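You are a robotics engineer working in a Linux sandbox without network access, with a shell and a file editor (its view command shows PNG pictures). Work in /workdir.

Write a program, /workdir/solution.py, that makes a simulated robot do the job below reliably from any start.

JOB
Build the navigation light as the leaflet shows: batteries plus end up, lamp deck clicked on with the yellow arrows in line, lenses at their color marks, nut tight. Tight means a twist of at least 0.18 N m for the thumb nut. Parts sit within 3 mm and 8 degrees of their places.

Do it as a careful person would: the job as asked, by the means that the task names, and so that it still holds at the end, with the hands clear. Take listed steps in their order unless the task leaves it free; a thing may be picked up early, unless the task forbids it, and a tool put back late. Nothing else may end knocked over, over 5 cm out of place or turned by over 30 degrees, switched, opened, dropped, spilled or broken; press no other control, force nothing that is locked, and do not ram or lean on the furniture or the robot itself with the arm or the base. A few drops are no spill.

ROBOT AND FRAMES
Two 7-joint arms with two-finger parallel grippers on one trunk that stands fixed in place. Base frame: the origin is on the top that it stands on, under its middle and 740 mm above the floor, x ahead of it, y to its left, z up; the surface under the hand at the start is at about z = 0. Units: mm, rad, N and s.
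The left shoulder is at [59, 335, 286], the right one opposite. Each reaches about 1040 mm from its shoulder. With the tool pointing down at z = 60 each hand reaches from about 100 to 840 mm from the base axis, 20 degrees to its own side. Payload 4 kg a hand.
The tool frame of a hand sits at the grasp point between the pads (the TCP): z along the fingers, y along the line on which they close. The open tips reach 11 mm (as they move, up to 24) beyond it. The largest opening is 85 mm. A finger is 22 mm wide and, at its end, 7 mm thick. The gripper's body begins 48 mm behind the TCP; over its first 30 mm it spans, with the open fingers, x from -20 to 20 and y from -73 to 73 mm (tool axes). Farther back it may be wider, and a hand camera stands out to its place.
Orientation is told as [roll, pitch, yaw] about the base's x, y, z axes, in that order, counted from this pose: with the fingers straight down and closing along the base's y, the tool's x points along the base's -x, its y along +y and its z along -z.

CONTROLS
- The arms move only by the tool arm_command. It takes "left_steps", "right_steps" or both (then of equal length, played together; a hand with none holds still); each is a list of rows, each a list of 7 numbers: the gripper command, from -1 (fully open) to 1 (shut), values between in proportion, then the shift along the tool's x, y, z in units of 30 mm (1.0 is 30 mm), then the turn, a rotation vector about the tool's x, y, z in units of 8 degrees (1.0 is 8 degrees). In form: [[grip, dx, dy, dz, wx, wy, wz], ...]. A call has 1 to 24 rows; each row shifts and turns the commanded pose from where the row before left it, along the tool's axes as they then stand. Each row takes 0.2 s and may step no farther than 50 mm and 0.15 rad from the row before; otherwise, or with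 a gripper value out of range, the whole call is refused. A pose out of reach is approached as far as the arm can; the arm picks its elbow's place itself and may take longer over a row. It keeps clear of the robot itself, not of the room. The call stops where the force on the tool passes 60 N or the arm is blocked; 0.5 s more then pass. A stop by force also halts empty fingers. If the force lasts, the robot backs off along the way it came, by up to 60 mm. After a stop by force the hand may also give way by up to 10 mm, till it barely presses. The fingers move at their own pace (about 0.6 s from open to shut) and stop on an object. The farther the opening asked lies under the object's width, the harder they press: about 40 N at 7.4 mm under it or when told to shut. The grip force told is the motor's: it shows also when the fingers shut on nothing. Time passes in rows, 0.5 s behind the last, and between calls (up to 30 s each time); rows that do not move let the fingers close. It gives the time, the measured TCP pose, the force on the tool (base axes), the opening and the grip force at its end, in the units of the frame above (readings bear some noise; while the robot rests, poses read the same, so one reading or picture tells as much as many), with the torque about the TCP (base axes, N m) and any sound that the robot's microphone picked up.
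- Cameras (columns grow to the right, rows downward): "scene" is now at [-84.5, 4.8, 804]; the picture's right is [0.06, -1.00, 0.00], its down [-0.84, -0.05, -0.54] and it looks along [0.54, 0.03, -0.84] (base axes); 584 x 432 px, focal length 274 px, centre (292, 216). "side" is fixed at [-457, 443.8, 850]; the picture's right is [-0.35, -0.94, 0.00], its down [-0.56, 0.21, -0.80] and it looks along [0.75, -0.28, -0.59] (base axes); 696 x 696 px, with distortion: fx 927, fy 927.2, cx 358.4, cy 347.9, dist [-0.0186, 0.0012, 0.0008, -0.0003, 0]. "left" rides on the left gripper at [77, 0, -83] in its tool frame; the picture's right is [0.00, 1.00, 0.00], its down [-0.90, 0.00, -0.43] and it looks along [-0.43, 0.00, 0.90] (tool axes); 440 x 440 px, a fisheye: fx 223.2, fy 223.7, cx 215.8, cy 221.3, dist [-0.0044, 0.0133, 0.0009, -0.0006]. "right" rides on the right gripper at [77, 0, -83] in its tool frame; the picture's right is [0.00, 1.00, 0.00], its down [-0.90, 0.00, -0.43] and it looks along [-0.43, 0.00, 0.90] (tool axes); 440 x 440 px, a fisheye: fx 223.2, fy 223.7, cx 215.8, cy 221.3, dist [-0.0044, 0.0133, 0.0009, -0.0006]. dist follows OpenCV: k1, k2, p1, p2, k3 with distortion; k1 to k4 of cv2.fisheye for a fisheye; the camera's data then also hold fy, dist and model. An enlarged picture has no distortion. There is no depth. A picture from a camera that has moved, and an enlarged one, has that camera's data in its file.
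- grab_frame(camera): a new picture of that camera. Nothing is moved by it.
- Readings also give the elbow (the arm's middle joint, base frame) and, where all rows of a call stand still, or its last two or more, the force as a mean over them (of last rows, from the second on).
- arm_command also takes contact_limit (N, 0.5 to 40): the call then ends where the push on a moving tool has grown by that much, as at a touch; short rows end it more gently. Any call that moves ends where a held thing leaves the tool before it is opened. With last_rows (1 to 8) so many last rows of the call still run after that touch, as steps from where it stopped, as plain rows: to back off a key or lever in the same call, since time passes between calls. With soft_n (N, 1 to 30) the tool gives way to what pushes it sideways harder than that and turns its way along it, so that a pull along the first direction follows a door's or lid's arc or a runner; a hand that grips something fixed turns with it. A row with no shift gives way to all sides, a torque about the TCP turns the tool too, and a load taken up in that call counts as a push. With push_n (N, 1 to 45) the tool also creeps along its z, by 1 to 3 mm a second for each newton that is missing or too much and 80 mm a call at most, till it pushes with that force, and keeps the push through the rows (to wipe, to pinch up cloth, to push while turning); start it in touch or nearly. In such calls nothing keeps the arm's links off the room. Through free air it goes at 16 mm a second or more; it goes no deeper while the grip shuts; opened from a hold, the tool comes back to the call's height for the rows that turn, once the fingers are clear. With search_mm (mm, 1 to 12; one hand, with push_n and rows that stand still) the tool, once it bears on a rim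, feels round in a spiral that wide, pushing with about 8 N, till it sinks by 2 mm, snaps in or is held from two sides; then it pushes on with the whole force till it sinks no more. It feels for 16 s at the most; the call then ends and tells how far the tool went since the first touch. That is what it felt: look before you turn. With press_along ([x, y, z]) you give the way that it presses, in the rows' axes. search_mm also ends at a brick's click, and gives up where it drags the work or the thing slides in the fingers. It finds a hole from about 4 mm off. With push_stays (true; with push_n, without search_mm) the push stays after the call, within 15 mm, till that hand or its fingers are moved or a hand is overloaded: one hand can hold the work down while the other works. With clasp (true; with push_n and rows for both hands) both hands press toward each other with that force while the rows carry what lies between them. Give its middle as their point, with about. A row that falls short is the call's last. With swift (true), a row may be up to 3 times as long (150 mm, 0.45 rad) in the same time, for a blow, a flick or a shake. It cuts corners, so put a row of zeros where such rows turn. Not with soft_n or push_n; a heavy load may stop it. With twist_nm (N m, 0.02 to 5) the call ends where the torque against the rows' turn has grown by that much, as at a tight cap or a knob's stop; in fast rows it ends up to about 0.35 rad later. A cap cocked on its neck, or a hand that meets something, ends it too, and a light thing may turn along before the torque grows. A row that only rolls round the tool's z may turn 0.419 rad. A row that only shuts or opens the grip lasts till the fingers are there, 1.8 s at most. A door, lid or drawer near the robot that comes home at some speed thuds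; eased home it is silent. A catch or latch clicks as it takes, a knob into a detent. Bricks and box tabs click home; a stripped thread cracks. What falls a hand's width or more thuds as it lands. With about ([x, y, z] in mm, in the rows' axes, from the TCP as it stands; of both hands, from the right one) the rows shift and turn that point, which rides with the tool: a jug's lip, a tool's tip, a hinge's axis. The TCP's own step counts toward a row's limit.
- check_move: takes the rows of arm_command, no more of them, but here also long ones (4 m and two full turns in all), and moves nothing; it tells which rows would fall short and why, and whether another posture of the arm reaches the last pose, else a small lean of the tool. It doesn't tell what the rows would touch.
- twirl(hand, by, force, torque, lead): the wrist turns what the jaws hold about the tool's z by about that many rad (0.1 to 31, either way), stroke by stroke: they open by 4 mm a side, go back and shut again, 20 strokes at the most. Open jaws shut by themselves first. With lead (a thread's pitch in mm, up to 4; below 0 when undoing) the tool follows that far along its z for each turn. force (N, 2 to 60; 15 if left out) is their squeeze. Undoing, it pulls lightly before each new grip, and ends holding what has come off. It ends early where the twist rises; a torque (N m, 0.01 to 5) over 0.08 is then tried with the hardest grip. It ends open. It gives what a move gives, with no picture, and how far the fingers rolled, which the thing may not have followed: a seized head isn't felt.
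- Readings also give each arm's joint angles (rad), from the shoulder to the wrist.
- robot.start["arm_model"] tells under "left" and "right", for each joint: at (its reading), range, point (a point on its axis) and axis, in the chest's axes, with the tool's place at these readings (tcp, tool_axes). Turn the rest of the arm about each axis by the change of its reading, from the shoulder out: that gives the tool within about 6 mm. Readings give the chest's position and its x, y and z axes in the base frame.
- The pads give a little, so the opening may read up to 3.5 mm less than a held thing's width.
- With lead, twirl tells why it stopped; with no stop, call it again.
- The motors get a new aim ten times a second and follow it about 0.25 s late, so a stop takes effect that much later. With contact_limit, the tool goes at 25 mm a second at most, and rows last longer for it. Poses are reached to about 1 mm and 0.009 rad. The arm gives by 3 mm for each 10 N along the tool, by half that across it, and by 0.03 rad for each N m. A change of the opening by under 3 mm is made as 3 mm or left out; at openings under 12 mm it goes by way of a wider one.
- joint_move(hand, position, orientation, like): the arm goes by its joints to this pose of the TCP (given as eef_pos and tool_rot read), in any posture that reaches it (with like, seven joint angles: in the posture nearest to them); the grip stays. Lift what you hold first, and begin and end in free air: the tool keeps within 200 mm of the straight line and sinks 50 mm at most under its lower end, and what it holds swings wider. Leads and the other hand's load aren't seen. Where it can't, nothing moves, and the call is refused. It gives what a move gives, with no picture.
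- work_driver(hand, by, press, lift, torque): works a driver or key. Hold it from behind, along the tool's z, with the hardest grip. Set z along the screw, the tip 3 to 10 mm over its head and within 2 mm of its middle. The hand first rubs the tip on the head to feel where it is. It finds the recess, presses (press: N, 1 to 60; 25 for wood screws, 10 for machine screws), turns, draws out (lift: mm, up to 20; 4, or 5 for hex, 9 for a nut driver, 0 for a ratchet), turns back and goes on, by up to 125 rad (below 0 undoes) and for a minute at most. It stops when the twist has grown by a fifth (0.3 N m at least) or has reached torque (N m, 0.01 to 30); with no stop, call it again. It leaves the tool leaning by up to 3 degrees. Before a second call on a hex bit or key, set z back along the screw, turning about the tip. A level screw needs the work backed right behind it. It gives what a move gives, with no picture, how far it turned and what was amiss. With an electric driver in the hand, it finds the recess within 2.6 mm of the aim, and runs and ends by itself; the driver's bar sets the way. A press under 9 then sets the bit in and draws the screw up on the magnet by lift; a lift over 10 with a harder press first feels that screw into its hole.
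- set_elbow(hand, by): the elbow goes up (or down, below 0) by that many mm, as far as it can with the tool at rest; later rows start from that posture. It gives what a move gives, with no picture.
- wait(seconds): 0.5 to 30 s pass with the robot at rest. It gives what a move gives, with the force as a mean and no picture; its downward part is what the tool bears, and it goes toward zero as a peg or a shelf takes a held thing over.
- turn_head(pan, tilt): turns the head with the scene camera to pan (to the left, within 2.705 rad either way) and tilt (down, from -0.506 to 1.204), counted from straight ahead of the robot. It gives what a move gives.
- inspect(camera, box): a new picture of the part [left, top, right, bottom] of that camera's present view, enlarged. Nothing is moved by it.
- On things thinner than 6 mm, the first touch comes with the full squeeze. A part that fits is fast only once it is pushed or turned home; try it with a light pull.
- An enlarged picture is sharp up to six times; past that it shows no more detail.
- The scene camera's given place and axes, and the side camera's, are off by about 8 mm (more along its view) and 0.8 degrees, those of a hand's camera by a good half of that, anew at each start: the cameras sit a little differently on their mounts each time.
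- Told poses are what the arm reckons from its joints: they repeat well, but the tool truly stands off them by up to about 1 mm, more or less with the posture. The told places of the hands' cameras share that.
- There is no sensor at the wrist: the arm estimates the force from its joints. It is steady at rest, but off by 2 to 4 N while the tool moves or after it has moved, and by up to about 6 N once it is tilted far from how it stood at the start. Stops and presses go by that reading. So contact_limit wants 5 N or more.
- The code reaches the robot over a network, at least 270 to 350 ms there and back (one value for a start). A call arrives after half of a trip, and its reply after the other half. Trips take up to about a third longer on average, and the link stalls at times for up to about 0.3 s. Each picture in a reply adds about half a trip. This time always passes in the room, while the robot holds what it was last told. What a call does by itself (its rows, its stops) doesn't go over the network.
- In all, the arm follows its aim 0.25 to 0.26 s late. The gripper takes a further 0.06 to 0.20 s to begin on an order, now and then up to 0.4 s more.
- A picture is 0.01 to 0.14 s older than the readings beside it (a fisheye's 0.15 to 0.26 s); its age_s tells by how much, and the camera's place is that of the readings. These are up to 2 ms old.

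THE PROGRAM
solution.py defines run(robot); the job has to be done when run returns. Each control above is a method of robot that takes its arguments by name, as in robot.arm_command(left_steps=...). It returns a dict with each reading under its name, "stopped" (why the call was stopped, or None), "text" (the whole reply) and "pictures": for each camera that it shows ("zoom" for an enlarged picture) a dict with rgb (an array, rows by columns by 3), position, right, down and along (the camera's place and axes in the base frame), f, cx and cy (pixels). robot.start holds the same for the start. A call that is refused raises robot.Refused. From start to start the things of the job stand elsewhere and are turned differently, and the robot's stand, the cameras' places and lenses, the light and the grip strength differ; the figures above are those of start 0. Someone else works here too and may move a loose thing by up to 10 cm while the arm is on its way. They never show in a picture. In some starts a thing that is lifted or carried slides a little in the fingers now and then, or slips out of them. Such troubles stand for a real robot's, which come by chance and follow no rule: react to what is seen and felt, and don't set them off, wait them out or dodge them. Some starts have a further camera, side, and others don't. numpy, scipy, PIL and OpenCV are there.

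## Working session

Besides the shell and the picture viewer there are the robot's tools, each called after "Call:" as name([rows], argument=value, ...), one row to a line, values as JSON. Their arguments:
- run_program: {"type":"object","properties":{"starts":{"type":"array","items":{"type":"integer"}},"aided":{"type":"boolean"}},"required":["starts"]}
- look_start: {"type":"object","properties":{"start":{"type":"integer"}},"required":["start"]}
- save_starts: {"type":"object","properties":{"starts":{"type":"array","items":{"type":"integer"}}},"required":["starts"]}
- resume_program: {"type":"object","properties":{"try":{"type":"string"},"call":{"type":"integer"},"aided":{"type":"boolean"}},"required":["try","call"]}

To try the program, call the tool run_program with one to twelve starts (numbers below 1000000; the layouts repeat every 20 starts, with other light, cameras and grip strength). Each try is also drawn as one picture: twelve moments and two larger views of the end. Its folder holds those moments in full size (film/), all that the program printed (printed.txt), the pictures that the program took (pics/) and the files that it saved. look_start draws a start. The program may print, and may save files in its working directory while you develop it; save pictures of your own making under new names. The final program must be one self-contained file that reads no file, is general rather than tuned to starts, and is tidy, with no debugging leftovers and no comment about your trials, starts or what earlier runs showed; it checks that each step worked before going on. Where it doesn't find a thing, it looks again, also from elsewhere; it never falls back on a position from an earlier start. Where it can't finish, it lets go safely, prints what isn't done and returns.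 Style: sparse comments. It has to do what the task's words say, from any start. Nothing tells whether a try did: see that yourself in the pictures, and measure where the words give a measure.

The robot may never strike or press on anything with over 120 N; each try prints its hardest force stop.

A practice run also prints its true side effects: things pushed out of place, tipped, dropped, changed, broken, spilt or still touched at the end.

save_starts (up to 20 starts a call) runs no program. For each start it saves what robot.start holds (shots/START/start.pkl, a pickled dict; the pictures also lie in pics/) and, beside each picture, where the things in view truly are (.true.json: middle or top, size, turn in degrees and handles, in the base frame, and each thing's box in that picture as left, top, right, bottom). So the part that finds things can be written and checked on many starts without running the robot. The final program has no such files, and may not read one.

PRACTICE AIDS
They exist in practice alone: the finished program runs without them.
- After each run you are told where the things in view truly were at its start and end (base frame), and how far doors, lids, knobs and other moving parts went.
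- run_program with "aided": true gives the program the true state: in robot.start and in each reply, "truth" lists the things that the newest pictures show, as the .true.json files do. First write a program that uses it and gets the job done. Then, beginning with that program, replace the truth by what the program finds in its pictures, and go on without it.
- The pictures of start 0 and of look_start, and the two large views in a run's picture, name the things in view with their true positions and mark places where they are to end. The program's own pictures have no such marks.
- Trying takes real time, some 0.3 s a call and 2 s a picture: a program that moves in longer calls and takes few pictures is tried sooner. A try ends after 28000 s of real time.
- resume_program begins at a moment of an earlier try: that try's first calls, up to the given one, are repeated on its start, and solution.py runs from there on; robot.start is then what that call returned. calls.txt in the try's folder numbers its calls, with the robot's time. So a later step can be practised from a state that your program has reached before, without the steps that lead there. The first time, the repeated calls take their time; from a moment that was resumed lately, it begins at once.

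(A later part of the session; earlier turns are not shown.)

Call:
run_program(starts=[114,123,124,125,126,127,128,129])

```text
start 114: the program ran to its end; ended at 1622 s after 692 calls; force stops 0; side effects: none; picture: runs/044_start114/film.png
truly, at the start (base frame, mm): light base middle [216.0, 106.0, 22.0], turned 6.0 degrees; battery middle [419.0, 378.0, 25.0], turned 84.0 degrees; battery middle [165.0, 8.0, 25.0], turned -118.0 degrees; battery middle [296.0, 82.0, 25.0], turned -90.0 degrees; battery middle [190.0, 272.0, 25.0], turned 87.0 degrees; seal ring middle [128.0, 238.0, 4.0], turned -171.0 degrees; lamp ring middle [463.0, -104.0, 10.0], turned -176.0 degrees; lens segment middle [196.0, 498.0, 18.0], turned 161.0 degrees; lens segment middle [291.0, 385.0, 18.0], turned 136.0 degrees; lens segment middle [388.0, 175.0, 18.0], turned -23.0 degrees; lid middle [47.0, -133.0, 8.0], turned 171.0 degrees; lamp deck middle [323.0, -44.0, 32.0], turned 102.0 degrees; thumb nut middle [206.0, -135.0, 8.0], turned 127.0 degrees; navigation light leaflet middle [551.0, 140.0, 133.0], turned -93.0 degrees; cell block middle [320.0, 268.0, 9.0], turned -90.0 degrees
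truly, at the end (base frame, mm): light base middle [223.0, 104.0, 22.0], turned -21.0 degrees; battery middle [235.0, 109.0, 43.0], turned -38.0 degrees; battery middle [216.0, 116.0, 43.0], turned 50.0 degrees; battery middle [210.0, 98.0, 43.0], turned -166.0 degrees; battery middle [228.0, 91.0, 43.0], turned -38.0 degrees; seal ring middle [222.0, 103.0, 28.0], turned 140.0 degrees; lamp ring middle [223.0, 104.0, 90.0], turned 175.0 degrees; lens segment middle [210.0, 120.0, 92.0], turned 124.0 degrees; lens segment middle [243.0, 108.0, 92.0], turned 12.0 degrees; lens segment middle [215.0, 85.0, 92.0], turned -112.0 degrees; lid middle [222.0, 104.0, 116.0], turned 174.0 degrees; lamp deck middle [223.0, 104.0, 84.0], turned -20.0 degrees; thumb nut middle [223.0, 104.0, 131.0], turned 34.0 degrees

start 123: the program ran to its end; ended at 1282 s after 627 calls; force stops 0; side effects: none; picture: runs/044_start123/film.png
truly, at the start (base frame, mm): light base middle [147.0, 126.0, 22.0], turned 9.0 degrees; battery middle [235.0, 95.0, 25.0], turned -178.0 degrees; battery middle [257.0, 195.0, 25.0], turned 89.0 degrees; battery middle [226.0, 261.0, 25.0], turned 170.0 degrees; battery middle [233.0, 145.0, 25.0], turned -115.0 degrees; seal ring middle [197.0, 399.0, 4.0], turned -7.0 degrees; lamp ring middle [59.0, -144.0, 10.0], turned -42.0 degrees; lens segment middle [356.0, 47.0, 18.0], turned -166.0 degrees; lens segment middle [307.0, 2.0, 18.0], turned -159.0 degrees; lens segment middle [479.0, 305.0, 18.0], turned -46.0 degrees; lid middle [267.0, -257.0, 8.0], turned 149.0 degrees; lamp deck middle [169.0, -98.0, 32.0], turned 5.0 degrees; thumb nut middle [353.0, -110.0, 8.0], turned 14.0 degrees; navigation light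 leaflet middle [567.0, 7.0, 133.0], turned -89.0 degrees; cell block middle [320.0, 218.0, 9.0], turned -90.0 degrees
truly, at the end (base frame, mm): light base middle [147.0, 126.0, 22.0], turned 9.0 degrees; battery middle [158.0, 118.0, 43.0], turned 175.0 degrees; battery middle [139.0, 115.0, 43.0], turned 123.0 degrees; battery middle [136.0, 134.0, 43.0], turned 16.0 degrees; battery middle [155.0, 138.0, 43.0], turned -101.0 degrees; seal ring middle [148.0, 126.0, 28.0], turned -43.0 degrees; lamp ring middle [147.0, 126.0, 90.0], turned -3.0 degrees; lens segment middle [356.0, 47.0, 18.0], turned -166.0 degrees; lens segment middle [159.0, 80.0, 20.0], turned -69.0 degrees; lens segment middle [150.0, 108.0, 92.0], turned -82.0 degrees; lid middle [267.0, -257.0, 8.0], turned 149.0 degrees; lamp deck middle [147.0, 126.0, 84.0], turned 9.0 degrees; thumb nut middle [353.0, -110.0, 8.0], turned 14.0 degrees
Not built in: green lens, red lens, lid, thumb nut. Why: the green lens is nowhere to be seen.

start 124: the program ran to its end; ended at 1405 s after 601 calls; force stops 0; side effects: none; picture: runs/044_start124/film.png
truly, at the start (base frame, mm): light base middle [340.0, 55.0, 22.0], turned 86.0 degrees; battery middle [307.0, 413.0, 25.0], turned 79.0 degrees; battery middle [299.0, -45.0, 25.0], turned -102.0 degrees; battery middle [212.0, 102.0, 25.0], turned 0.0 degrees; battery middle [280.0, 344.0, 25.0], turned 154.0 degrees; seal ring middle [280.0, 248.0, 4.0], turned -101.0 degrees; lamp ring middle [249.0, 24.0, 10.0], turned 172.0 degrees; lens segment middle [418.0, 350.0, 18.0], turned -30.0 degrees; lens segment middle [205.0, 321.0, 18.0], turned 39.0 degrees; lens segment middle [137.0, 177.0, 18.0], turned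 118.0 degrees; lid middle [320.0, -268.0, 8.0], turned 70.0 degrees; lamp deck middle [199.0, -94.0, 32.0], turned -140.0 degrees; thumb nut middle [390.0, -152.0, 8.0], turned 98.0 degrees; navigation light leaflet middle [599.0, 165.0, 133.0], turned -90.0 degrees; cell block middle [370.0, 218.0, 9.0], turned -90.0 degrees
truly, at the end (base frame, mm): light base middle [343.0, 51.0, 22.0], turned 86.0 degrees; battery middle [352.0, 41.0, 43.0], turned -29.0 degrees; battery middle [353.0, 61.0, 43.0], turned -141.0 degrees; battery middle [333.0, 42.0, 43.0], turned -12.0 degrees; battery middle [333.0, 62.0, 43.0], turned 22.0 degrees; seal ring middle [342.0, 51.0, 28.0], turned -120.0 degrees; lamp ring middle [343.0, 51.0, 90.0], turned 145.0 degrees; lens segment middle [330.0, 35.0, 92.0], turned -128.0 degrees; lens segment middle [333.0, 70.0, 92.0], turned 120.0 degrees; lens segment middle [363.0, 50.0, 92.0], turned -6.0 degrees; lid middle [343.0, 52.0, 115.0], turned 170.0 degrees; lamp deck middle [343.0, 52.0, 84.0], turned 86.0 degrees; thumb nut middle [343.0, 52.0, 131.0], turned 70.0 degrees

start 125: the program ran to its end; ended at 1450 s after 666 calls; force stops 0; side effects: none; picture: runs/044_start125/film.png
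truly, at the start (base frame, mm): light base middle [211.0, -100.0, 22.0], turned 93.0 degrees; battery middle [205.0, 169.0, 25.0], turned 127.0 degrees; battery middle [276.0, 223.0, 25.0], turned -7.0 degrees; battery middle [118.0, 120.0, 25.0], turned -132.0 degrees; battery middle [330.0, -3.0, 25.0], turned -17.0 degrees; seal ring middle [54.0, -154.0, 4.0], turned 176.0 degrees; lamp ring middle [312.0, -381.0, 10.0], turned 69.0 degrees; lens segment middle [110.0, 50.0, 18.0], turned -61.0 degrees; lens segment middle [307.0, -159.0, 18.0], turned 64.0 degrees; lens segment middle [193.0, 2.0, 18.0], turned 85.0 degrees; lid middle [203.0, -370.0, 8.0], turned 157.0 degrees; lamp deck middle [182.0, -206.0, 32.0], turned 164.0 degrees; thumb nut middle [225.0, -491.0, 8.0], turned -144.0 degrees; navigation light leaflet middle [470.0, -178.0, 133.0], turned -88.0 degrees; cell block middle [270.0, 68.0, 9.0], turned -90.0 degrees
truly, at the end (base frame, mm): light base middle [211.0, -98.0, 22.0], turned 81.0 degrees; battery middle [219.0, -109.0, 43.0], turned 93.0 degrees; battery middle [223.0, -90.0, 43.0], turned -170.0 degrees; battery middle [200.0, -107.0, 43.0], turned -22.0 degrees; battery middle [203.0, -87.0, 43.0], turned -51.0 degrees; seal ring middle [212.0, -98.0, 28.0], turned -169.0 degrees; lamp ring middle [211.0, -98.0, 90.0], turned -81.0 degrees; lens segment middle [197.0, -114.0, 92.0], turned -132.0 degrees; lens segment middle [203.0, -79.0, 92.0], turned 115.0 degrees; lens segment middle [230.0, -101.0, 92.0], turned -9.0 degrees; lid middle [212.0, -98.0, 116.0], turned -152.0 degrees; lamp deck middle [211.0, -98.0, 84.0], turned 81.0 degrees; thumb nut middle [211.0, -98.0, 131.0], turned 20.0 degrees

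start 126: the program ran to its end; ended at 1000 s after 477 calls; force stops 0; side effects: none; picture: runs/044_start126/film.png
truly, at the start (base frame, mm): light base middle [337.0, -116.0, 22.0], turned 80.0 degrees; battery middle [492.0, -126.0, 25.0], turned -110.0 degrees; battery middle [492.0, 173.0, 25.0], turned -9.0 degrees; battery middle [315.0, 155.0, 25.0], turned -99.0 degrees; battery middle [318.0, -237.0, 25.0], turned -126.0 degrees; seal ring middle [243.0, 76.0, 4.0], turned 8.0 degrees; lamp ring middle [141.0, -248.0, 10.0], turned -175.0 degrees; lens segment middle [227.0, 243.0, 18.0], turned 62.0 degrees; lens segment middle [465.0, 38.0, 18.0], turned -80.0 degrees; lens segment middle [96.0, 249.0, 18.0], turned -54.0 degrees; lid middle [415.0, -348.0, 8.0], turned -177.0 degrees; lamp deck middle [144.0, -160.0, 32.0], turned 158.0 degrees; thumb nut middle [232.0, -382.0, 8.0], turned 70.0 degrees; cell block middle [370.0, 118.0, 9.0], turned -90.0 degrees; navigation light leaflet middle [625.0, -91.0, 133.0], turned -89.0 degrees
truly, at the end (base frame, mm): light base middle [337.0, -116.0, 22.0], turned 80.0 degrees; battery middle [345.0, -128.0, 43.0], turned -45.0 degrees; battery middle [326.0, -124.0, 43.0], turned -162.0 degrees; battery middle [349.0, -108.0, 43.0], turned -4.0 degrees; battery middle [330.0, -105.0, 43.0], turned 10.0 degrees; seal ring middle [291.0, -143.0, 17.0], turned -1.0 degrees; lamp ring middle [141.0, -248.0, 10.0], turned -175.0 degrees; lens segment middle [227.0, 243.0, 18.0], turned 62.0 degrees; lens segment middle [465.0, 38.0, 18.0], turned -80.0 degrees; lens segment middle [96.0, 249.0, 18.0], turned -54.0 degrees; lid middle [415.0, -348.0, 8.0], turned -177.0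 degrees; lamp deck middle [139.0, -158.0, 32.0], turned 154.0 degrees; thumb nut middle [232.0, -382.0, 8.0], turned 70.0 degrees
Not built in: seal ring, lamp deck, lamp ring, white lens, green lens, red lens, lid, thumb nut. Why: the seal ring is nowhere to be seen.

start 127: the program ran to its end; ended at 1221 s after 589 calls; force stops 1, the hardest at 60 N; side effects: none; picture: runs/044_start127/film.png
truly, at the start (base frame, mm): light base middle [317.0, 42.0, 22.0], turned 87.0 degrees; battery middle [364.0, 434.0, 25.0], turned -17.0 degrees; battery middle [434.0, 20.0, 25.0], turned 26.0 degrees; battery middle [483.0, 344.0, 25.0], turned 12.0 degrees; battery middle [194.0, 89.0, 25.0], turned 107.0 degrees; seal ring middle [222.0, 216.0, 4.0], turned -58.0 degrees; lamp ring middle [276.0, -334.0, 10.0], turned 146.0 degrees; lens segment middle [221.0, 29.0, 18.0], turned 52.0 degrees; lens segment middle [455.0, 134.0, 18.0], turned 59.0 degrees; lens segment middle [93.0, 110.0, 18.0], turned 160.0 degrees; lid middle [297.0, -88.0, 8.0], turned 33.0 degrees; lamp deck middle [147.0, -67.0, 32.0], turned -45.0 degrees; thumb nut middle [374.0, -196.0, 8.0], turned -86.0 degrees; navigation light leaflet middle [601.0, 26.0, 133.0], turned -90.0 degrees; cell block middle [370.0, 218.0, 9.0], turned -90.0 degrees
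truly, at the end (base frame, mm): light base middle [317.0, 42.0, 22.0], turned 87.0 degrees; battery middle [327.0, 51.0, 43.0], turned 47.0 degrees; battery middle [308.0, 51.0, 43.0], turned -145.0 degrees; battery middle [306.0, 33.0, 43.0], turned 98.0 degrees; battery middle [326.0, 31.0, 43.0], turned 97.0 degrees; seal ring middle [317.0, 42.0, 28.0], turned -58.0 degrees; lamp ring middle [316.0, 41.0, 90.0], turned -35.0 degrees; lens segment middle [221.0, 29.0, 18.0], turned 52.0 degrees; lens segment middle [455.0, 134.0, 18.0], turned 59.0 degrees; lens segment middle [315.0, 275.0, 8.0], turned 83.0 degrees; lid middle [296.0, -98.0, 8.0], turned 35.0 degrees; lamp deck middle [317.0, 42.0, 84.0], turned 86.0 degrees; thumb nut middle [374.0, -196.0, 8.0], turned -86.0 degrees
Not built in: white lens, green lens, red lens, lid, thumb nut. Why: the fingers missed the white lens.

start 128: the program ran to its end; ended at 570 s after 260 calls; force stops 0; side effects: none; picture: runs/044_start128/film.png
truly, at the start (base frame, mm): light base middle [340.0, -183.0, 22.0], turned 167.0 degrees; battery middle [458.0, -71.0, 25.0], turned -92.0 degrees; battery middle [311.0, 160.0, 25.0], turned 106.0 degrees; battery middle [374.0, -80.0, 25.0], turned 18.0 degrees; battery middle [249.0, -11.0, 25.0], turned -105.0 degrees; seal ring middle [186.0, 234.0, 4.0], turned -7.0 degrees; lamp ring middle [430.0, -237.0, 10.0], turned -178.0 degrees; lens segment middle [212.0, -67.0, 18.0], turned 85.0 degrees; lens segment middle [147.0, -8.0, 18.0], turned -107.0 degrees; lens segment middle [292.0, 69.0, 18.0], turned 14.0 degrees; lid middle [433.0, -309.0, 8.0], turned -89.0 degrees; lamp deck middle [184.0, -185.0, 32.0], turned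 164.0 degrees; thumb nut middle [307.0, -368.0, 8.0], turned 140.0 degrees; cell block middle [370.0, 68.0, 9.0], turned -90.0 degrees; navigation light leaflet middle [624.0, -24.0, 133.0], turned -91.0 degrees
truly, at the end (base frame, mm): light base middle [340.0, -183.0, 22.0], turned 167.0 degrees; battery middle [348.0, -195.0, 43.0], turned 129.0 degrees; battery middle [311.0, 160.0, 25.0], turned 106.0 degrees; battery middle [333.0, -172.0, 43.0], turned 50.0 degrees; battery middle [416.0, -89.0, 7.0], turned 30.0 degrees; seal ring middle [186.0, 234.0, 4.0], turned -7.0 degrees; lamp ring middle [430.0, -237.0, 10.0], turned -178.0 degrees; lens segment middle [212.0, -67.0, 18.0], turned 85.0 degrees; lens segment middle [147.0, -8.0, 18.0], turned -107.0 degrees; lens segment middle [292.0, 69.0, 18.0], turned 14.0 degrees; lid middle [433.0, -309.0, 8.0], turned -89.0 degrees; lamp deck middle [184.0, -185.0, 32.0], turned 164.0 degrees; thumb nut middle [307.0, -368.0, 8.0], turned 140.0 degrees
Not built in: battery, battery, seal ring, lamp deck, lamp ring, white lens, green lens, red lens, lid, thumb nut. Why: there is no place to put the battery.

start 129: the program ran to its end; ended at 1755 s after 800 calls; force stops 0; side effects: none; picture: runs/044_start129/film.png
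truly, at the start (base frame, mm): light base middle [379.0, 75.0, 22.0], turned 91.0 degrees; battery middle [335.0, 155.0, 25.0], turned -97.0 degrees; battery middle [463.0, 159.0, 25.0], turned 157.0 degrees; battery middle [194.0, 458.0, 25.0], turned 136.0 degrees; battery middle [490.0, -49.0, 25.0], turned -95.0 degrees; seal ring middle [336.0, -76.0, 4.0], turned 98.0 degrees; lamp ring middle [435.0, -35.0, 10.0], turned -23.0 degrees; lens segment middle [289.0, 386.0, 18.0], turned 51.0 degrees; lens segment middle [283.0, 251.0, 18.0], turned -123.0 degrees; lens segment middle [446.0, 488.0, 18.0], turned -1.0 degrees; lid middle [437.0, -119.0, 8.0], turned -76.0 degrees; lamp deck middle [220.0, 28.0, 32.0], turned -134.0 degrees; thumb nut middle [515.0, -162.0, 8.0], turned -99.0 degrees; cell block middle [420.0, 268.0, 9.0], turned -90.0 degrees; navigation light leaflet middle [627.0, 166.0, 133.0], turned -87.0 degrees
truly, at the end (base frame, mm): light base middle [392.0, 133.0, 22.0], turned 90.0 degrees; battery middle [402.0, 143.0, 43.0], turned -20.0 degrees; battery middle [383.0, 143.0, 43.0], turned -71.0 degrees; battery middle [383.0, 124.0, 43.0], turned -180.0 degrees; battery middle [401.0, 124.0, 43.0], turned 124.0 degrees; seal ring middle [392.0, 133.0, 28.0], turned 127.0 degrees; lamp ring middle [392.0, 134.0, 90.0], turned -97.0 degrees; lens segment middle [380.0, 116.0, 92.0], turned -125.0 degrees; lens segment middle [381.0, 152.0, 92.0], turned 120.0 degrees; lens segment middle [412.0, 134.0, 92.0], turned 0.0 degrees; lid middle [392.0, 134.0, 116.0], turned -19.0 degrees; lamp deck middle [392.0, 133.0, 84.0], turned 89.0 degrees; thumb nut middle [392.0, 133.0, 131.0], turned -122.0 degrees
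```

```bash
cd /workdir; for r in runs/044_*; do echo "== $r"; grep -E 'DROP|SETBACK|NUDGE|MISSED|GAVE|STOP:.*(60|blocked)|^search|REFUSED' $r/log.txt | grep -v '(test)' | cut -c1-130; done
```

```text
== runs/044_start114
search red lens None
DROP battery [165.57   7.46 114.53] 112.2184549108742
search battery [165.57   7.46 114.53]
search battery [ 295.   -210.      6.94]
REFUSED joint_move it found no way there; nothing moved
REFUSED joint_move it found no way there; nothing moved
REFUSED joint_move it found no way there; nothing moved
REFUSED joint_move it found no way there; nothing moved
REFUSED joint_move it found no way there; nothing moved
SETBACK joint_move was refused: it found no way there; nothing moved
REFUSED joint_move it found no way there; nothing moved
REFUSED joint_move it found no way there; nothing moved
REFUSED joint_move it found no way there; nothing moved
DROP battery [348.16 286.36 114.6 ] 223.622180666813
search battery [348.16 286.36 114.6 ]
REFUSED joint_move it found no way there; nothing moved
REFUSED joint_move it found no way there; nothing moved
REFUSED joint_move it found no way there; nothing moved
REFUSED joint_move it found no way there; nothing moved
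REFUSED joint_move it found no way there; nothing moved
SETBACK joint_move was refused: it found no way there; nothing moved
REFUSED joint_move it found no way there; nothing moved
DROP white lens [279.32 132.85 175.91] 70.15482043647876
search white lens [279.32 132.85 175.91]
SETBACK the white lens is nowhere to be seen
search white lens [279.32 132.85 175.91]
REFUSED joint_move it found no way there; nothing moved
REFUSED joint_move it found no way there; nothing moved
SETBACK the white lens slipped out of the hand
search white lens [419.08 -47.94 211.04]
DROP lid [133.83 -14.33 166.1 ] 146.47147790849257
search lid [133.83 -14.33 166.1 ]
== runs/044_start123
DROP battery [234.99  95.6  115.2 ] 92.98637911053298
search battery [234.99  95.6  115.2 ]
SETBACK the fingers missed the battery
search battery [267.58  87.95   6.94]
search battery [250.37  27.17   6.94]
DROP battery [203.88 147.29 115.5 ] 60.809396275357
search battery [203.88 147.29 115.5 ]
REFUSED joint_move it found no way there; nothing moved
REFUSED joint_move it found no way there; nothing moved
REFUSED joint_move it found no way there; nothing moved
DROP lamp deck [169.41 -20.74 142.2 ] 148.27117631651578
search lamp deck [169.41 -20.74 142.2 ]
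DROP green lens [268.77  30.95 175.49] 155.23592562795756
search green lens [268.77  30.95 175.49]
search green lens [159.42  77.03  17.9 ]
SETBACK no hand reaches the green lens
search green lens [162.08  89.63   6.14]
search green lens [157.75  73.43  17.9 ]
SETBACK no hand reaches the green lens
search green lens [162.08  89.74   6.14]
search green lens [159.46  79.66  17.9 ]
SETBACK the green lens is nowhere to be seen
search green lens [159.46  79.66  17.9 ]
SETBACK the green lens is nowhere to be seen
GAVE UP the green lens is nowhere to be seen
== runs/044_start124
DROP battery [213.17  99.96 114.59] 134.72656409416
search battery [213.17  99.96 114.59]
DROP lamp deck [344.7 -41.3 142.1] 94.91292015592667
search lamp deck [344.7 -41.3 142.1]
DROP lamp ring [248.18  21.85 167.7 ] 96.32085214181578
search lamp ring [248.18  21.85 167.7 ]
DROP white lens [293.77  31.08 175.2 ] 50.671610726768485
search white lens [293.77  31.08 175.2 ]
DROP red lens [295.94 130.48 175.49] 89.1415562762703
search red lens [295.94 130.48 175.49]
DROP lid [286.28 -46.68 167.1 ] 113.63359932318671
search lid [286.28 -46.68 167.1 ]
== runs/044_start125
DROP battery [ 245.35 -107.98  114.09] 36.06899712234923
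search battery [ 245.35 -107.98  114.09]
REFUSED joint_move it found no way there; nothing moved
DROP lamp ring [ 224.14 -195.49  167.9 ] 98.1911251554819
search lamp ring [ 224.14 -195.49  167.9 ]
DROP green lens [187.38 -65.78 175.6 ] 40.64702467560541
search green lens [187.38 -65.78 175.6 ]
DROP red lens [117.26  13.16 175.79] 146.14310449158245
search red lens [117.26  13.16 175.79]
SETBACK the fingers missed the red lens
SETBACK the fingers missed the red lens
SETBACK the fingers missed the red lens
SETBACK the fingers missed the red lens
== runs/044_start126
DROP battery [ 336.16 -215.05   97.49] 98.47989067706602
search battery [ 336.16 -215.05   97.49]
search battery [ 301.64 -239.39    6.94]
search battery [220.   -45.     6.94]
SETBACK the battery slipped out of the hand
search battery [ 266.69 -164.62  115.08]
search battery [220.   -45.     6.94]
DROP seal ring [ 286.32 -121.13   93.17] 51.609685891953156
search seal ring [ 286.32 -121.13   93.17]
SETBACK the seal ring is nowhere to be seen
search seal ring [ 286.32 -121.13   93.17]
search seal ring [ 293.42 -142.8     4.  ]
search seal ring [ 292.99 -142.44    4.  ]
search seal ring [ 293.29 -142.86    4.  ]
SETBACK the seal ring is nowhere to be seen
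GAVE UP the seal ring is nowhere to be seen
== runs/044_start127
DROP battery [302.87  -5.81  96.49] 50.9610939177935
search battery [302.87  -5.81  96.49]
DROP battery [342.25 116.31 115.48] 77.99518388462512
search battery [342.25 116.31 115.48]
search battery [ 220.   -180.      6.94]
DROP battery [306.72 156.56 115.6 ] 114.29867838774426
search battery [306.72 156.56 115.6 ]
search battery [326.71 184.18   6.94]
REFUSED joint_move it found no way there; nothing moved
REFUSED joint_move it found no way there; nothing moved
REFUSED joint_move it found no way there; nothing moved
DROP lamp deck [307.56   6.24 141.3 ] 37.75137882449802
search lamp deck [307.56   6.24 141.3 ]
REFUSED joint_move it found no way there; nothing moved
REFUSED joint_move it found no way there; nothing moved
REFUSED joint_move it found no way there; nothing moved
REFUSED joint_move it found no way there; nothing moved
REFUSED joint_move it found no way there; nothing moved
SETBACK joint_move was refused: it found no way there; nothing moved
REFUSED joint_move it found no way there; nothing moved
REFUSED joint_move it found no way there; nothing moved
REFUSED joint_move it found no way there; nothing moved
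REFUSED joint_move it found no way there; nothing moved
REFUSED joint_move it found no way there; nothing moved
DROP lamp ring [364.89  28.57 166.8 ] 50.338655397837115
search lamp ring [364.89  28.57 166.8 ]
DROP white lens [299.2  115.58 176.11] 76.37839470615955
search white lens [299.2  115.58 176.11]
SETBACK the white lens slipped out of the hand
search white lens [262.35 134.79   8.29]
SETBACK the fingers missed the white lens
SETBACK the fingers missed the white lens
SETBACK the fingers missed the white lens
SETBACK the fingers missed the white lens
search white lens [270.47 131.54   8.29]
SETBACK the fingers missed the white lens
  #499 [1048.5] arm_c r  p[302.5, 218.9, 41.3] r[-0.014, 0.005, 3.088] F[-0.5, 0.3, 4.3] Tz-0.03 w10.3/5.3 STOP:stopped in row 1 (
SETBACK the fingers missed the white lens
SETBACK the fingers missed the white lens
SETBACK the fingers missed the white lens
SETBACK the fingers missed the white lens
SETBACK the fingers missed the white lens
SETBACK the fingers missed the white lens
SETBACK the fingers missed the white lens
SETBACK the fingers missed the white lens
  #556 [1169.9] arm_c r  p[310.6, 272.7, 62.0] r[0.0, -0.002, 3.026] F[1.3, 2.1, -0.5] Tz0.13 w0.0/35.5 STOP:stopped in row 3 (rig
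SETBACK the white lens slipped out of the hand
search white lens [310.7  272.78   8.29]
SETBACK the fingers missed the white lens
SETBACK the fingers missed the white lens
GAVE UP the fingers missed the white lens
== runs/044_start128
DROP battery [378.75 -78.17 109.91] 112.11664435723571
search battery [378.75 -78.17 109.91]
SETBACK the battery cannot be brought to its place
DROP battery [394.16 -97.69 115.2 ] 100.32386502045095
search battery [394.16 -97.69 115.2 ]
SETBACK the battery cannot be brought to its place
search battery [310.   -60.     6.94]
SETBACK the battery slipped out of the hand
search battery [249.93  -9.56  96.51]
DROP battery [ 307.23 -101.24  114.7 ] 87.76809422122857
search battery [ 307.23 -101.24  114.7 ]
SETBACK the fingers missed the battery
search battery [304.07 -69.5    6.94]
search battery [265.07  14.75   6.94]
SETBACK the battery cannot be brought to its place
GAVE UP there is no place to put the battery
== runs/044_start129
search base [376.28  79.36  22.25]
search battery None
DROP battery [337.79 159.88  96.79] 64.48483384700609
search battery [337.79 159.88  96.79]
DROP battery [434.16 136.26  96.81] 39.319247104478606
search battery [434.16 136.26  96.81]
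search battery [479.69 143.55   6.94]
DROP battery [420.83  58.05 115.19] 73.51694984183521
search battery [420.83  58.05 115.19]
DROP seal ring [336.1   21.66  93.54] 123.3545979717255
search seal ring [336.1   21.66  93.54]
DROP lamp deck [344.81  11.79 142.3 ] 128.02457164240838
search lamp deck [344.81  11.79 142.3 ]
DROP lamp ring [434.99 -34.42 167.  ] 167.27611319995108
search lamp ring [434.99 -34.42 167.  ]
DROP green lens [292.21 216.88 175.81] 132.15074412596627
search green lens [292.21 216.88 175.81]
DROP red lens [338.24  31.34 175.4 ] 113.8283633448019
search red lens [338.24  31.34 175.4 ]
DROP lid [404.2   63.35 166.2 ] 69.10120126309882
search lid [404.2   63.35 166.2 ]
REFUSED joint_move it found no way there; nothing moved
REFUSED joint_move it found no way there; nothing moved
REFUSED joint_move it found no way there; nothing moved
REFUSED joint_move it found no way there; nothing moved
```

```bash
cd /workdir; grep -n -B6 -A6 -m1 REFUSED runs/044_start114/log.txt | cut -c1-170; echo; grep -n -B4 -A8 -m1 REFUSED runs/044_start127/log.txt | cut -c1-170; echo;  grep -n -B4 -A8 -m1 REFUSED runs/044_start129/log.txt | cut -c1-170; grep -c . runs/044_start114/calls.txt; grep -i -m3 -B1 -A1 'refus' runs/044_start114/calls.txt | cut -c1-400
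```

```text
161-  #148 [330.6] arm_c l  p[224.7, -161.2, 83.3] r[-0.005, 0.782, 2.602] F[-0.6, -0.3, 1.4] Tz-0.08 w32.0/0.0  
162-   measure battery 0.64 (321.4 -219.6 6.9|y150.0 t90.0) was (321.9 -218.8 6.9|y157.6 t90.0) 
163-  #150 [333.0] arm_c l  p[256.7, -180.9, 46.4] r[0.004, 0.787, 2.609] F[-1.1, 1.0, 2.2] Tz-0.08 w32.0/0.0  
164-  #151 [335.2] arm_c l {'contact_limit': 9} p[275.6, -192.2, 24.7] r[0.004, 0.787, 2.609] F[-1.8, 1.3, 3.9] Tz-0.23 w32.0/0.1  
165-  #152 [336.7] arm_c l  p[276.8, -192.2, 25.2] r[0.002, 0.791, 2.61] F[-1.6, 1.8, 5.1] Tz-0.27 w14.0/43.2  
166-  #153 [338.5] arm_c l  p[275.7, -191.9, 108.5] r[0.004, 0.787, 2.61] F[-0.4, 0.1, -0.7] Tz-0.25 w14.0/42.8  
167:REFUSED joint_move it found no way there; nothing moved
168-  #154 [340.8] joint l  p[275.5, -191.8, 168.5] r[0.003, 0.789, 2.609] F[-0.5, 0.8, 0.4] Tz-0.26 w14.0/43.0  
169-REFUSED joint_move it found no way there; nothing moved
170-  #155 [342.9] joint l  p[275.9, -191.5, 229.2] r[0.003, 0.789, 2.609] F[-0.2, 0.6, 0.0] Tz-0.25 w14.0/42.4  
171-REFUSED joint_move it found no way there; nothing moved
172-  #156 [345.1] joint l  p[275.6, -191.8, 289.2] r[0.003, 0.787, 2.61] F[-0.2, 1.6, 0.0] Tz-0.25 w14.0/43.1  
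173-REFUSED joint_move it found no way there; nothing moved

292-  #243 [480.6] arm_c l  p[425.7, -1.8, 45.5] r[-0.002, 0.784, 1.051] F[-1.5, 0.7, 0.9] Tz0.16 w32.4/0.1  
293-  #244 [482.8] arm_c l {'contact_limit': 9} p[414.7, -21.9, 24.6] r[-0.002, 0.784, 1.051] F[-1.3, 0.7, 2.2] Tz-0.14 w32.4/0.4  
294-  #245 [484.2] arm_c l  p[415.0, -22.0, 25.0] r[-0.002, 0.785, 1.049] F[-1.6, 0.3, 4.2] Tz-0.16 w13.9/45.0  
295-  #246 [486.1] arm_c l  p[413.8, -22.0, 113.3] r[-0.005, 0.78, 1.051] F[-1.0, 0.1, -0.7] Tz-0.15 w13.9/44.7  
296:REFUSED joint_move it found no way there; nothing moved
297-  #247 [488.4] joint l  p[413.0, -22.0, 254.0] r[-0.01, 0.78, 1.044] F[-0.1, -0.2, -0.9] Tz-0.22 w13.9/44.9  
298-REFUSED joint_move it found no way there; nothing moved
299-  #248 [491.4] joint l  p[342.5, -21.5, 514.0] r[-0.011, 0.782, 1.04] F[0.9, -0.4, -0.5] Tz-0.31 w13.9/44.9  
300-REFUSED joint_move it found no way there; nothing moved
301-  #249 [497.0] joint l  p[289.3, -205.9, 462.6] r[1.189, 0.077, 2.695] F[0.6, 0.5, 0.7] Tz-0.22 w13.9/45.1  
302-  #250 [504.4] joint l  p[222.6, -162.4, 137.8] r[0.005, -0.785, -1.748] F[-0.2, 0.0, 0.1] Tz-0.22 w13.9/45.0  
303-   grip battery q0.53 [0.1 2.2 0.0|-0.0 -0.0 0.2] 
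304-   grip battery q0.62 [-0.3 1.5 0.8|-0.0 -1.7 1.8] 

779-  #688 [1407.5] arm_c l  p[349.0, 38.5, 45.2] r[0.0, -0.797, 1.049] F[1.8, -0.8, 2.4] Tz0.38 w81.6/0.0  
780-  #689 [1409.8] arm_c l {'contact_limit': 9} p[360.8, 58.0, 22.9] r[0.0, -0.797, 1.049] F[0.8, -1.0, 0.4] Tz0.44 w81.6/0.1  
781-  #690 [1411.7] arm_c l  p[360.6, 57.5, 22.9] r[-0.011, -0.801, 1.056] F[1.6, -0.8, 0.5] Tz0.45 w63.2/39.1  
782-  #691 [1414.1] arm_c l  p[360.1, 58.8, 181.1] r[-0.01, -0.8, 1.056] F[1.9, -0.2, 0.3] Tz0.27 w63.2/39.5  
783:REFUSED joint_move it found no way there; nothing moved
784-REFUSED joint_move it found no way there; nothing moved
785-REFUSED joint_move it found no way there; nothing moved
786-REFUSED joint_move it found no way there; nothing moved
787-  #692 [1421.2] joint l  p[338.6, 30.7, 244.9] r[-0.988, 0.009, 2.365] F[1.2, -1.3, 1.1] Tz0.29 w63.2/40.2  
788-  #693 [1427.1] joint l  p[310.4, -8.9, 193.1] r[0.009, 1.154, -2.604] F[2.1, -0.5, 0.2] Tz0.35 w63.2/39.9  
789-   grip lid q0.34 [0.1 -1.3 0.0|0.0 -0.2 -0.0] 
790-   grip lid q0.79 [-0.2 -1.5 -1.1|0.0 -3.5 0.1] 
791-   grip lid q0.13 [10.7 0.2 8.6|125.2 0.2 -129.3] 
676
```

```bash
cd /workdir; grep -n -B14 'cannot be brought' runs/044_start128/log.txt | cut -c1-170; grep -n -A45 'DROP white' runs/044_start127/log.txt | cut -c1-170
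```

```text
60-SETBACK the battery slipped (test)
61-search battery [378.75 -78.17 109.91]
62-  #59 [117.0] joint r  p[424.1, -78.3, 250.2] r[-0.003, -0.003, 3.138] F[-1.8, 0.0, 1.1] Tz0.06 w0.0/33.7  
63-   seen battery 0.61 (401.8 -84.1 6.9|y30.1 t90.0) was None
64-   measure battery 0.81 (402.1 -83.7 6.9|y20.8 t90.0) was (401.8 -84.1 6.9|y30.1 t90.0) 
65-pick battery left False cost 8.35 tool (405.0 -82.7 23.5|y-160.1 t45.0) goal (331.7 267.5 6.9|y-150.0 t90.0)
66-  #62 [125.3] joint r  p[511.3, -328.4, 642.2] r[-0.515, 0.626, 2.37] F[0.9, -0.5, 1.3] Tz0.08 w0.0/34.1  
67-  #63 [129.9] joint l  p[348.2, -103.3, 83.5] r[-0.003, 0.785, -2.801] F[-1.2, -0.8, 0.8] Tz0.35 w85.2/0.0  
68-  #64 [131.4] arm_c l  p[348.7, -103.1, 83.5] r[-0.003, 0.785, -2.8] F[-1.3, -0.8, 0.8] Tz0.32 w32.0/0.2  
69-   measure battery 0.66 (402.1 -82.3 6.9|y-161.1 t90.0) was (402.1 -83.7 6.9|y20.8 t90.0) 
70-  #66 [134.1] arm_c l  p[383.9, -88.4, 45.7] r[-0.003, 0.785, -2.8] F[-1.2, -1.5, 0.3] Tz0.53 w32.0/0.1  
71-  #67 [136.4] arm_c l {'contact_limit': 9} p[404.8, -80.9, 24.6] r[-0.002, 0.786, -2.798] F[-2.7, -2.4, 1.8] Tz0.52 w32.0/0.2  
72-  #68 [137.9] arm_c l  p[404.9, -81.1, 25.2] r[0.0, 0.788, -2.796] F[-2.9, -1.8, 4.2] Tz0.55 w14.0/42.8  
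73-  #69 [139.6] arm_c l  p[405.1, -80.5, 94.9] r[-0.002, 0.783, -2.796] F[-2.3, -1.6, -1.5] Tz0.37 w14.0/42.8  
74:SETBACK the battery cannot be brought to its place
--
136-DROP battery [394.16 -97.69 115.2 ] 100.32386502045095
137-SETBACK the battery slipped (test)
138-search battery [394.16 -97.69 115.2 ]
139-  #122 [247.1] joint l  p[433.2, -75.3, 250.5] r[0.005, -0.002, -2.616] F[-1.2, 0.4, 1.7] Tz-0.09 w0.0/35.1  
140-   seen battery 0.65 (402.7 -94.1 6.9|y27.9 t90.0) was None
141-   measure battery 0.89 (402.8 -93.9 6.9|y24.2 t90.0) was (402.7 -94.1 6.9|y27.9 t90.0) 
142-pick battery left False cost 7.99 tool (405.6 -92.7 23.5|y-156.7 t45.0) goal (331.7 267.5 6.9|y-150.0 t90.0)
143-  #125 [256.0] joint l  p[350.1, -117.2, 84.0] r[0.002, 0.787, -2.735] F[-2.8, 0.3, -0.2] Tz0.24 w0.0/34.6  
144-  #126 [257.5] arm_c l  p[350.5, -116.8, 83.1] r[-0.002, 0.787, -2.737] F[-2.4, 0.2, -0.8] Tz0.25 w32.0/0.0  
145-   measure battery 0.71 (402.6 -93.3 6.9|y-157.6 t90.0) was (402.8 -93.9 6.9|y24.2 t90.0) 
146-  #128 [260.2] arm_c l  p[385.0, -100.2, 45.2] r[-0.003, 0.787, -2.735] F[-2.2, 0.0, 0.2] Tz0.35 w32.0/0.0  
147-  #129 [262.5] arm_c l {'contact_limit': 9} p[406.0, -93.0, 24.5] r[0.0, 0.787, -2.735] F[-2.6, -0.7, 3.1] Tz0.43 w32.0/0.9  
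148-  #130 [264.2] arm_c l  p[406.1, -92.0, 25.1] r[0.002, 0.789, -2.731] F[-2.3, 0.2, 4.5] Tz0.28 w13.5/42.4  
149-  #131 [266.1] arm_c l  p[406.0, -92.1, 112.2] r[0.001, 0.785, -2.731] F[-2.1, -0.6, -0.8] Tz0.14 w13.5/42.9  
150:SETBACK the battery cannot be brought to its place
--
297-  #251 [549.5] arm_c r  p[274.8, -4.1, 95.6] r[-0.002, -0.787, 2.086] F[0.5, 1.8, 3.2] Tz0.17 w14.0/43.4  
298-  #252 [551.8] joint r  p[426.5, -109.2, 115.2] r[0.002, -0.785, 2.099] F[2.0, 0.2, 3.8] Tz0.21 w14.0/42.8  
299-   grip battery q0.21 [-0.7 0.5 -0.0|-0.0 0.1 -0.0] 
300-   grip battery q0.26 [-0.1 0.1 -0.3|0.0 2.3 1.0] 
301-   grip battery q0.05 [-1.2 -0.0 -1.4|-0.0 -27.2 -0.2] 
302-   grip battery q0.14 [-2.1 0.2 -0.9|0.1 -8.1 0.5] 
303-   grip battery q0.27 [0.0 0.1 -0.4|0.0 2.4 0.9] 
304-   grip battery q0.31 [1.3 0.3 0.9|-0.0 9.7 0.5] 
305-   grip battery q0.52 [2.4 0.2 0.6|0.4 15.5 -2.0] 
306-   grip battery q0.09 [0.9 -0.1 6.6|-0.6 -21.1 -2.7] 
307-   grip battery q0.26 [-2.7 0.1 3.8|0.1 1.1 0.9] 
308-   grip battery q0.25 [-2.9 0.1 4.2|0.0 1.3 0.9] 
309-   grip battery q0.33 [-0.6 0.3 5.8|-0.1 12.5 0.5] 
310-   grip battery q0.41 [-0.5 0.4 6.0|0.2 14.5 -1.3] 
311:SETBACK the battery cannot be brought to its place
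528:DROP white lens [299.2  115.58 176.11] 76.37839470615955
529-SETBACK the white lens slipped (test)
530-search white lens [299.2  115.58 176.11]
531-  #429 [904.9] joint r  p[254.6, 115.6, 249.8] r[0.002, -0.003, 0.002] F[0.4, -0.2, 0.0] Tz0.0 w0.0/35.6  
532-   seen white lens 0.82 (278.3 134.6 -11.0|y178.7 t90.0) was None
533-   measure white lens 0.91 (278.3 134.7 -11.0|y170.4 t90.0) was (278.3 134.6 -11.0|y178.7 t90.0) 
534-pick white lens right False cost 3.97 tool (248.3 134.3 21.0|y0.7 t45.0) goal (200.7 150.0 0.0|y0.0 t0.0)
535-  #432 [912.3] joint r  p[187.9, 133.5, 81.3] r[0.0, -0.782, 0.014] F[1.3, -0.8, -0.7] Tz0.22 w0.0/36.1  
536-  #433 [914.0] arm_c r  p[188.0, 133.7, 81.5] r[0.002, -0.782, 0.013] F[1.6, -0.8, -0.5] Tz0.22 w68.4/0.0  
537-   measure white lens 0.86 (280.2 135.1 -11.0|y-179.4 t90.0) was (278.3 134.7 -11.0|y170.4 t90.0) 
538-  #435 [916.2] arm_c r  p[228.4, 133.9, 43.4] r[0.0, -0.793, 0.013] F[0.5, 0.4, 1.4] Tz0.04 w68.4/0.1  
539-  #436 [918.5] arm_c r {'contact_limit': 9} p[250.8, 134.9, 20.4] r[0.003, -0.79, 0.01] F[-0.2, 0.3, 2.2] Tz-0.02 w68.4/0.0  
540-  #437 [920.4] arm_c r  p[249.9, 136.2, 25.7] r[-0.004, -0.797, 0.014] F[-0.8, -0.1, 8.9] Tz-0.1 w48.0/43.2  
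541-  #438 [921.8] arm_c r  p[250.5, 134.6, 74.2] r[-0.002, -0.787, 0.016] F[1.0, -0.3, -1.6] Tz-0.31 w11.2/2.9 STOP:stopped in row 3 (right hand): the held thing left th
542-SETBACK the white lens slipped out of the hand
543-  #439 [924.4] arm_c r  p[250.6, 134.3, 181.1] r[-0.002, -0.787, 0.014] F[0.3, -1.0, -0.8] Tz0.05 w0.0/36.8  
544-search white lens [262.35 134.79   8.29]
545-  #440 [935.9] joint r  p[262.1, 89.9, 249.3] r[-0.002, 0.005, 1.573] F[0.1, -0.7, 0.2] Tz0.04 w0.0/36.2  
546-   seen white lens 0.78 (281.6 121.2 -11.0|y96.4 t90.0) was None
547-   measure white lens 0.91 (282.1 121.0 -11.0|y90.4 t90.0) was (281.6 121.2 -11.0|y96.4 t90.0) 
548-pick white lens right False cost 4.35 tool (252.1 121.3 21.0|y179.4 t45.0) goal (218.3 -185.3 0.0|y-30.0 t0.0)
549-  #443 [942.0] joint r  p[192.0, 122.3, 81.2] r[0.002, 0.785, 3.135] F[0.7, -0.6, 0.6] Tz0.25 w0.0/35.6  
550-  #444 [943.7] arm_c r  p[192.2, 121.9, 80.9] r[0.0, 0.785, 3.133] F[0.3, -0.7, -0.3] Tz0.26 w68.0/0.0  
551-   measure white lens 0.93 (282.9 121.5 -11.0|y146.5 t90.0) was (282.1 121.0 -11.0|y90.4 t90.0) 
552-  #446 [945.8] arm_c r  p[231.2, 121.5, 43.3] r[0.002, 0.785, 3.133] F[0.3, -1.6, 0.2] Tz0.22 w68.0/0.0  
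553-  #447 [948.0] arm_c r {'contact_limit': 9} p[252.6, 121.6, 20.4] r[0.0, 0.785, 3.133] F[-0.1, -1.0, 0.0] Tz0.2 w68.0/0.0  
554-  #448 [950.5] arm_c r  p[255.3, 124.4, 41.2] r[-0.023, 0.811, 3.107] F[-1.4, -6.0, 41.5] Tz0.0 w0.0/14.5  
555-  #449 [953.1] arm_c r  p[255.5, 124.5, 41.6] r[-0.025, 0.811, 3.105] F[-0.7, -0.1, 0.3] Tz0.01 w68.0/0.1  
556-  #450 [954.6] arm_c r  p[192.7, 121.7, 80.3] r[-0.004, 0.783, 3.131] F[1.7, 0.7, -0.7] Tz-0.23 w68.0/0.0  
557-SETBACK the fingers missed the white lens
558-  #451 [957.0] arm_c r  p[191.9, 121.2, 175.7] r[-0.006, 0.783, 3.129] F[1.2, -0.1, -0.5] Tz-0.16 w68.0/0.1  
559-pick white lens right False cost 4.09 tool (252.9 121.7 21.0|y179.6 t45.0) goal (218.3 -185.3 0.0|y-30.0 t0.0)
560-  #452 [958.9] joint r  p[193.3, 121.9, 80.4] r[-0.002, 0.787, 3.131] F[0.8, -0.3, 1.1] Tz0.23 w68.0/0.1  
561-  #453 [959.9] arm_c r  p[193.2, 122.3, 81.1] r[-0.004, 0.785, 3.131] F[0.9, -0.3, 1.0] Tz0.21 w68.0/0.0  
562-   measure white lens 0.93 (285.9 124.7 -11.0|y162.2 t90.0) was (282.9 121.5 -11.0|y146.5 t90.0) 
563-  #455 [962.2] arm_c r  p[232.5, 125.3, 43.7] r[-0.002, 0.785, 3.131] F[1.0, 1.0, 0.4] Tz0.16 w68.0/0.1  
564-  #456 [964.4] arm_c r {'contact_limit': 9} p[255.5, 124.9, 21.5] r[-0.004, 0.785, 3.131] F[0.5, 0.0, 0.1] Tz0.23 w68.0/0.1  
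565-  #457 [966.3] arm_c r  p[258.3, 127.1, 41.6] r[-0.005, 0.805, 3.122] F[0.3, -0.2, 3.9] Tz-0.02 w0.0/34.9 STOP:stopped in row 1 (right hand): the held thing left the 
566-  #458 [967.9] arm_c r  p[258.8, 126.1, 39.7] r[-0.005, 0.805, 3.121] F[1.1, -0.5, 0.3] Tz0.11 w68.0/0.1  
567-  #459 [969.3] arm_c r  p[197.3, 127.2, 100.3] r[-0.007, 0.804, 3.121] F[0.0, 0.3, -0.8] Tz-0.11 w68.0/0.1  
568-SETBACK the fingers missed the white lens
569-  #460 [971.5] arm_c r  p[197.8, 127.2, 175.5] r[-0.007, 0.804, 3.121] F[1.3, -0.1, -1.2] Tz-0.06 w68.0/0.1  
570-pick white lens right False cost 3.89 tool (255.9 125.0 21.0|y179.4 t45.0) goal (218.3 -185.3 0.0|y-30.0 t0.0)
571-  #461 [973.4] joint r  p[195.1, 125.8, 80.5] r[-0.004, 0.791, 3.124] F[1.2, -0.7, 0.5] Tz0.18 w68.0/0.0  
572-  #462 [974.4] arm_c r  p[195.1, 125.9, 80.9] r[-0.004, 0.789, 3.124] F[1.1, -0.6, 0.5] Tz0.17 w68.0/0.0  
573-   measure white lens 0.93 (287.4 127.0 -11.0|y166.3 t90.0) was (285.9 124.7 -11.0|y162.2 t90.0) 
```

```bash
cd /workdir; for r in runs/0[34]*; do grep -h -A9 -E 'pick .* lens .* False.*t(45|22|4[0-9])\.[0-9]\) goal' $r/log.txt | grep -E 'pick|measure|/(3|4|5)[0-9]\.[0-9] |SETBACK' | grep -v joint | cut -c1-120 | sed "s/^/${r#runs/} /"; done | grep -v 'start127' | awk '/measure/{m=$0} /arm_c/{ if(m){print m; print $0; m=""} }' | cut -c1-150
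```

```text
032_start34    measure red lens 0.91 (213.4 491.9 0.0|y160.5 t0.0) was (216.1 491.2 0.0|y160.4 t0.0) TRUE d[-0.2  0.4 -0.1] y161.0 t
032_start34   #301 [571.2] arm_c l  p[211.6, 492.1, 31.1] r[0.002, -0.785, 2.798] F[0.0, -3.4, -2.6] Tz0.02 w44.1/46.0  
033_start48    measure green lens 0.50 (161.1 97.0 27.6|y-119.8 t90.0) was (161.8 97.0 27.6|y-118.4 t90.0) TRUE d[-3.6  0.7  0.1] y-
033_start48   #400 [705.8] arm_c l  p[183.3, 117.8, 25.6] r[0.0, -0.787, -2.348] F[0.8, 1.3, 1.5] Tz0.27 w43.6/36.8  
033_start48    measure green lens 0.86 (303.6 103.2 27.6|y8.9 t90.0) was (300.9 104.0 27.6|y-3.6 t90.0) TRUE d[-2.8 -0.7  0.1] y76.0
033_start48   #412 [736.2] arm_c r  p[308.1, 102.8, 26.2] r[-0.009, 0.785, 2.859] F[-2.6, 1.3, 2.2] Tz-0.27 w44.0/37.0  
033_start58    measure green lens 0.99 (405.9 387.6 27.6|y17.1 t90.0) was (406.6 387.6 27.6|y9.9 t90.0) TRUE d[1.4 1.5 0.1] y-49.0 t
033_start58   #295 [542.2] arm_c r  p[383.8, 366.7, 25.7] r[0.002, 0.784, -2.389] F[-1.2, -1.6, 1.2] Tz-0.18 w43.9/40.4  
038_start46    measure white lens 0.60 (83.3 267.4 -0.0|y-54.0 t0.0) was (79.2 268.9 0.0|y-53.6 t0.0) TRUE d[-5.3  4.3 -0.1] y-54.0 
038_start46   #225 [387.0] arm_c l  p[101.9, 242.1, 29.7] r[0.009, -0.787, 2.192] F[1.4, -0.6, -0.3] Tz0.29 w49.6/40.8  
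038_start48    measure white lens 0.78 (448.9 -172.7 27.6|y-96.5 t90.0) was (448.9 -171.3 27.6|y-33.7 t90.0) TRUE d[ 2.  -0.7  0.3] 
038_start48   #266 [441.1] arm_c r  p[453.7, -143.2, 28.9] r[-0.003, -0.782, -1.733] F[-0.5, 0.0, -0.9] Tz-0.22 w49.2/36.8  
038_start48    measure red lens 0.38 (195.6 -27.6 27.6|y-157.7 t90.0) was (196.0 -26.4 27.6|y-161.6 t90.0) TRUE d[-0.8 -1.3  0.1] y1
038_start48   #349 [584.0] arm_c r  p[195.6, -30.9, 25.3] r[0.0, -0.785, -1.606] F[-2.3, 1.2, -0.7] Tz0.18 w44.0/37.0  
042_start100    measure white lens 0.93 (327.3 -37.9 27.6|y-105.6 t90.0) was (327.7 -35.2 27.6|y-104.5 t90.0) 
042_start100   #328 [580.6] arm_c l  p[339.5, -10.7, 29.1] r[0.0, -0.778, -1.99] F[-0.7, -0.8, -3.7] Tz-0.12 w49.7/50.7  
042_start106    measure white lens 0.60 (82.8 265.1 -0.0|y-53.7 t0.0) was (76.0 268.4 0.0|y-53.4 t0.0) 
042_start106   #246 [445.4] arm_c l  p[101.8, 239.1, 29.6] r[-0.002, -0.785, 2.206] F[4.0, 1.5, -1.0] Tz0.61 w49.6/46.5  
043_start120    measure red lens 0.77 (443.2 183.8 27.6|y32.0 t90.0) was (443.3 183.7 27.6|y6.6 t90.0) 
043_start120   #347 [612.8] arm_c l  p[421.0, 162.3, 25.5] r[0.005, -0.789, 0.768] F[-3.0, 0.9, 0.6] Tz-0.39 w43.7/40.2  
044_start114    measure white lens 0.69 (409.8 -50.1 27.6|y-48.7 t90.0) was (407.6 -51.6 27.6|y53.5 t90.0) 
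044_start114   #477 [1063.5] arm_c l  p[416.1, -51.5, 29.6] r[0.002, -0.786, -0.198] F[-0.7, 0.9, 1.6] Tz-0.34 w49.5/43.2  
044_start114    measure red lens 0.94 (215.8 492.3 0.0|y161.8 t0.0) was (216.7 491.8 0.0|y161.4 t0.0) 
044_start114   #541 [1201.6] arm_c l  p[214.4, 493.1, 30.8] r[0.0, -0.786, 2.824] F[0.1, 0.7, 1.1] Tz0.19 w44.1/42.8  
044_start124    measure white lens 0.86 (199.9 -48.2 27.6|y-87.5 t90.0) was (200.2 -49.8 27.6|y-10.3 t90.0) 
044_start124   #365 [757.9] arm_c r  p[229.6, -46.7, 29.5] r[0.0, 0.786, 0.075] F[1.5, -1.8, -2.1] Tz0.01 w49.2/38.5  
044_start124    measure red lens 0.99 (269.1 -57.5 -15.3|y112.9 t90.0) was (271.1 -59.5 -15.3|y120.0 t90.0) 
044_start124   #459 [957.7] arm_c r  p[271.4, -61.1, 23.4] r[0.0, 0.791, 2.096] F[-0.8, 0.3, 7.2] Tz-0.21 w44.1/38.7  
044_start125    measure green lens 0.43 (320.2 -155.4 27.6|y52.0 t90.0) was (318.6 -154.2 27.6|y109.9 t90.0) 
044_start125   #359 [719.6] arm_c r  p[325.5, -125.5, 26.0] r[-0.002, -0.789, -1.721] F[0.4, -0.6, 0.6] Tz-0.12 w43.5/45.8  
044_start125    measure green lens 0.92 (396.5 194.8 27.6|y79.1 t90.0) was (393.9 195.5 27.6|y-120.0 t90.0) 
044_start125   #406 [819.4] arm_c l  p[380.0, 169.2, 26.6] r[0.004, 0.782, -2.124] F[-2.5, -0.7, 1.7] Tz0.08 w44.1/45.9  
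044_start125    measure red lens 0.87 (403.5 177.5 27.6|y18.5 t90.0) was (402.9 180.0 27.6|y180.0 t90.0) 
044_start125   #513 [1027.4] arm_c r  p[372.6, 179.9, 25.7] r[0.003, 0.785, 3.068] F[-3.1, -0.2, 1.9] Tz0.04 w44.1/45.4  
044_start129    measure green lens 1.00 (321.0 101.4 27.6|y24.8 t90.0) was (321.5 99.5 27.6|y-114.2 t90.0) 
044_start129   #571 [1154.1] arm_c l  p[304.4, 74.5, 25.6] r[-0.005, 0.789, -2.128] F[1.2, -0.6, 1.7] Tz0.34 w44.0/40.3  
044_start129    measure red lens 0.73 (376.8 37.0 27.6|y159.3 t90.0) was (376.6 37.6 27.6|y122.8 t90.0) 
044_start129   #635 [1295.1] arm_c l  p[374.0, 7.0, 26.0] r[-0.005, -0.789, 1.492] F[1.9, -0.2, 2.1] Tz0.09 w44.0/39.7  
```

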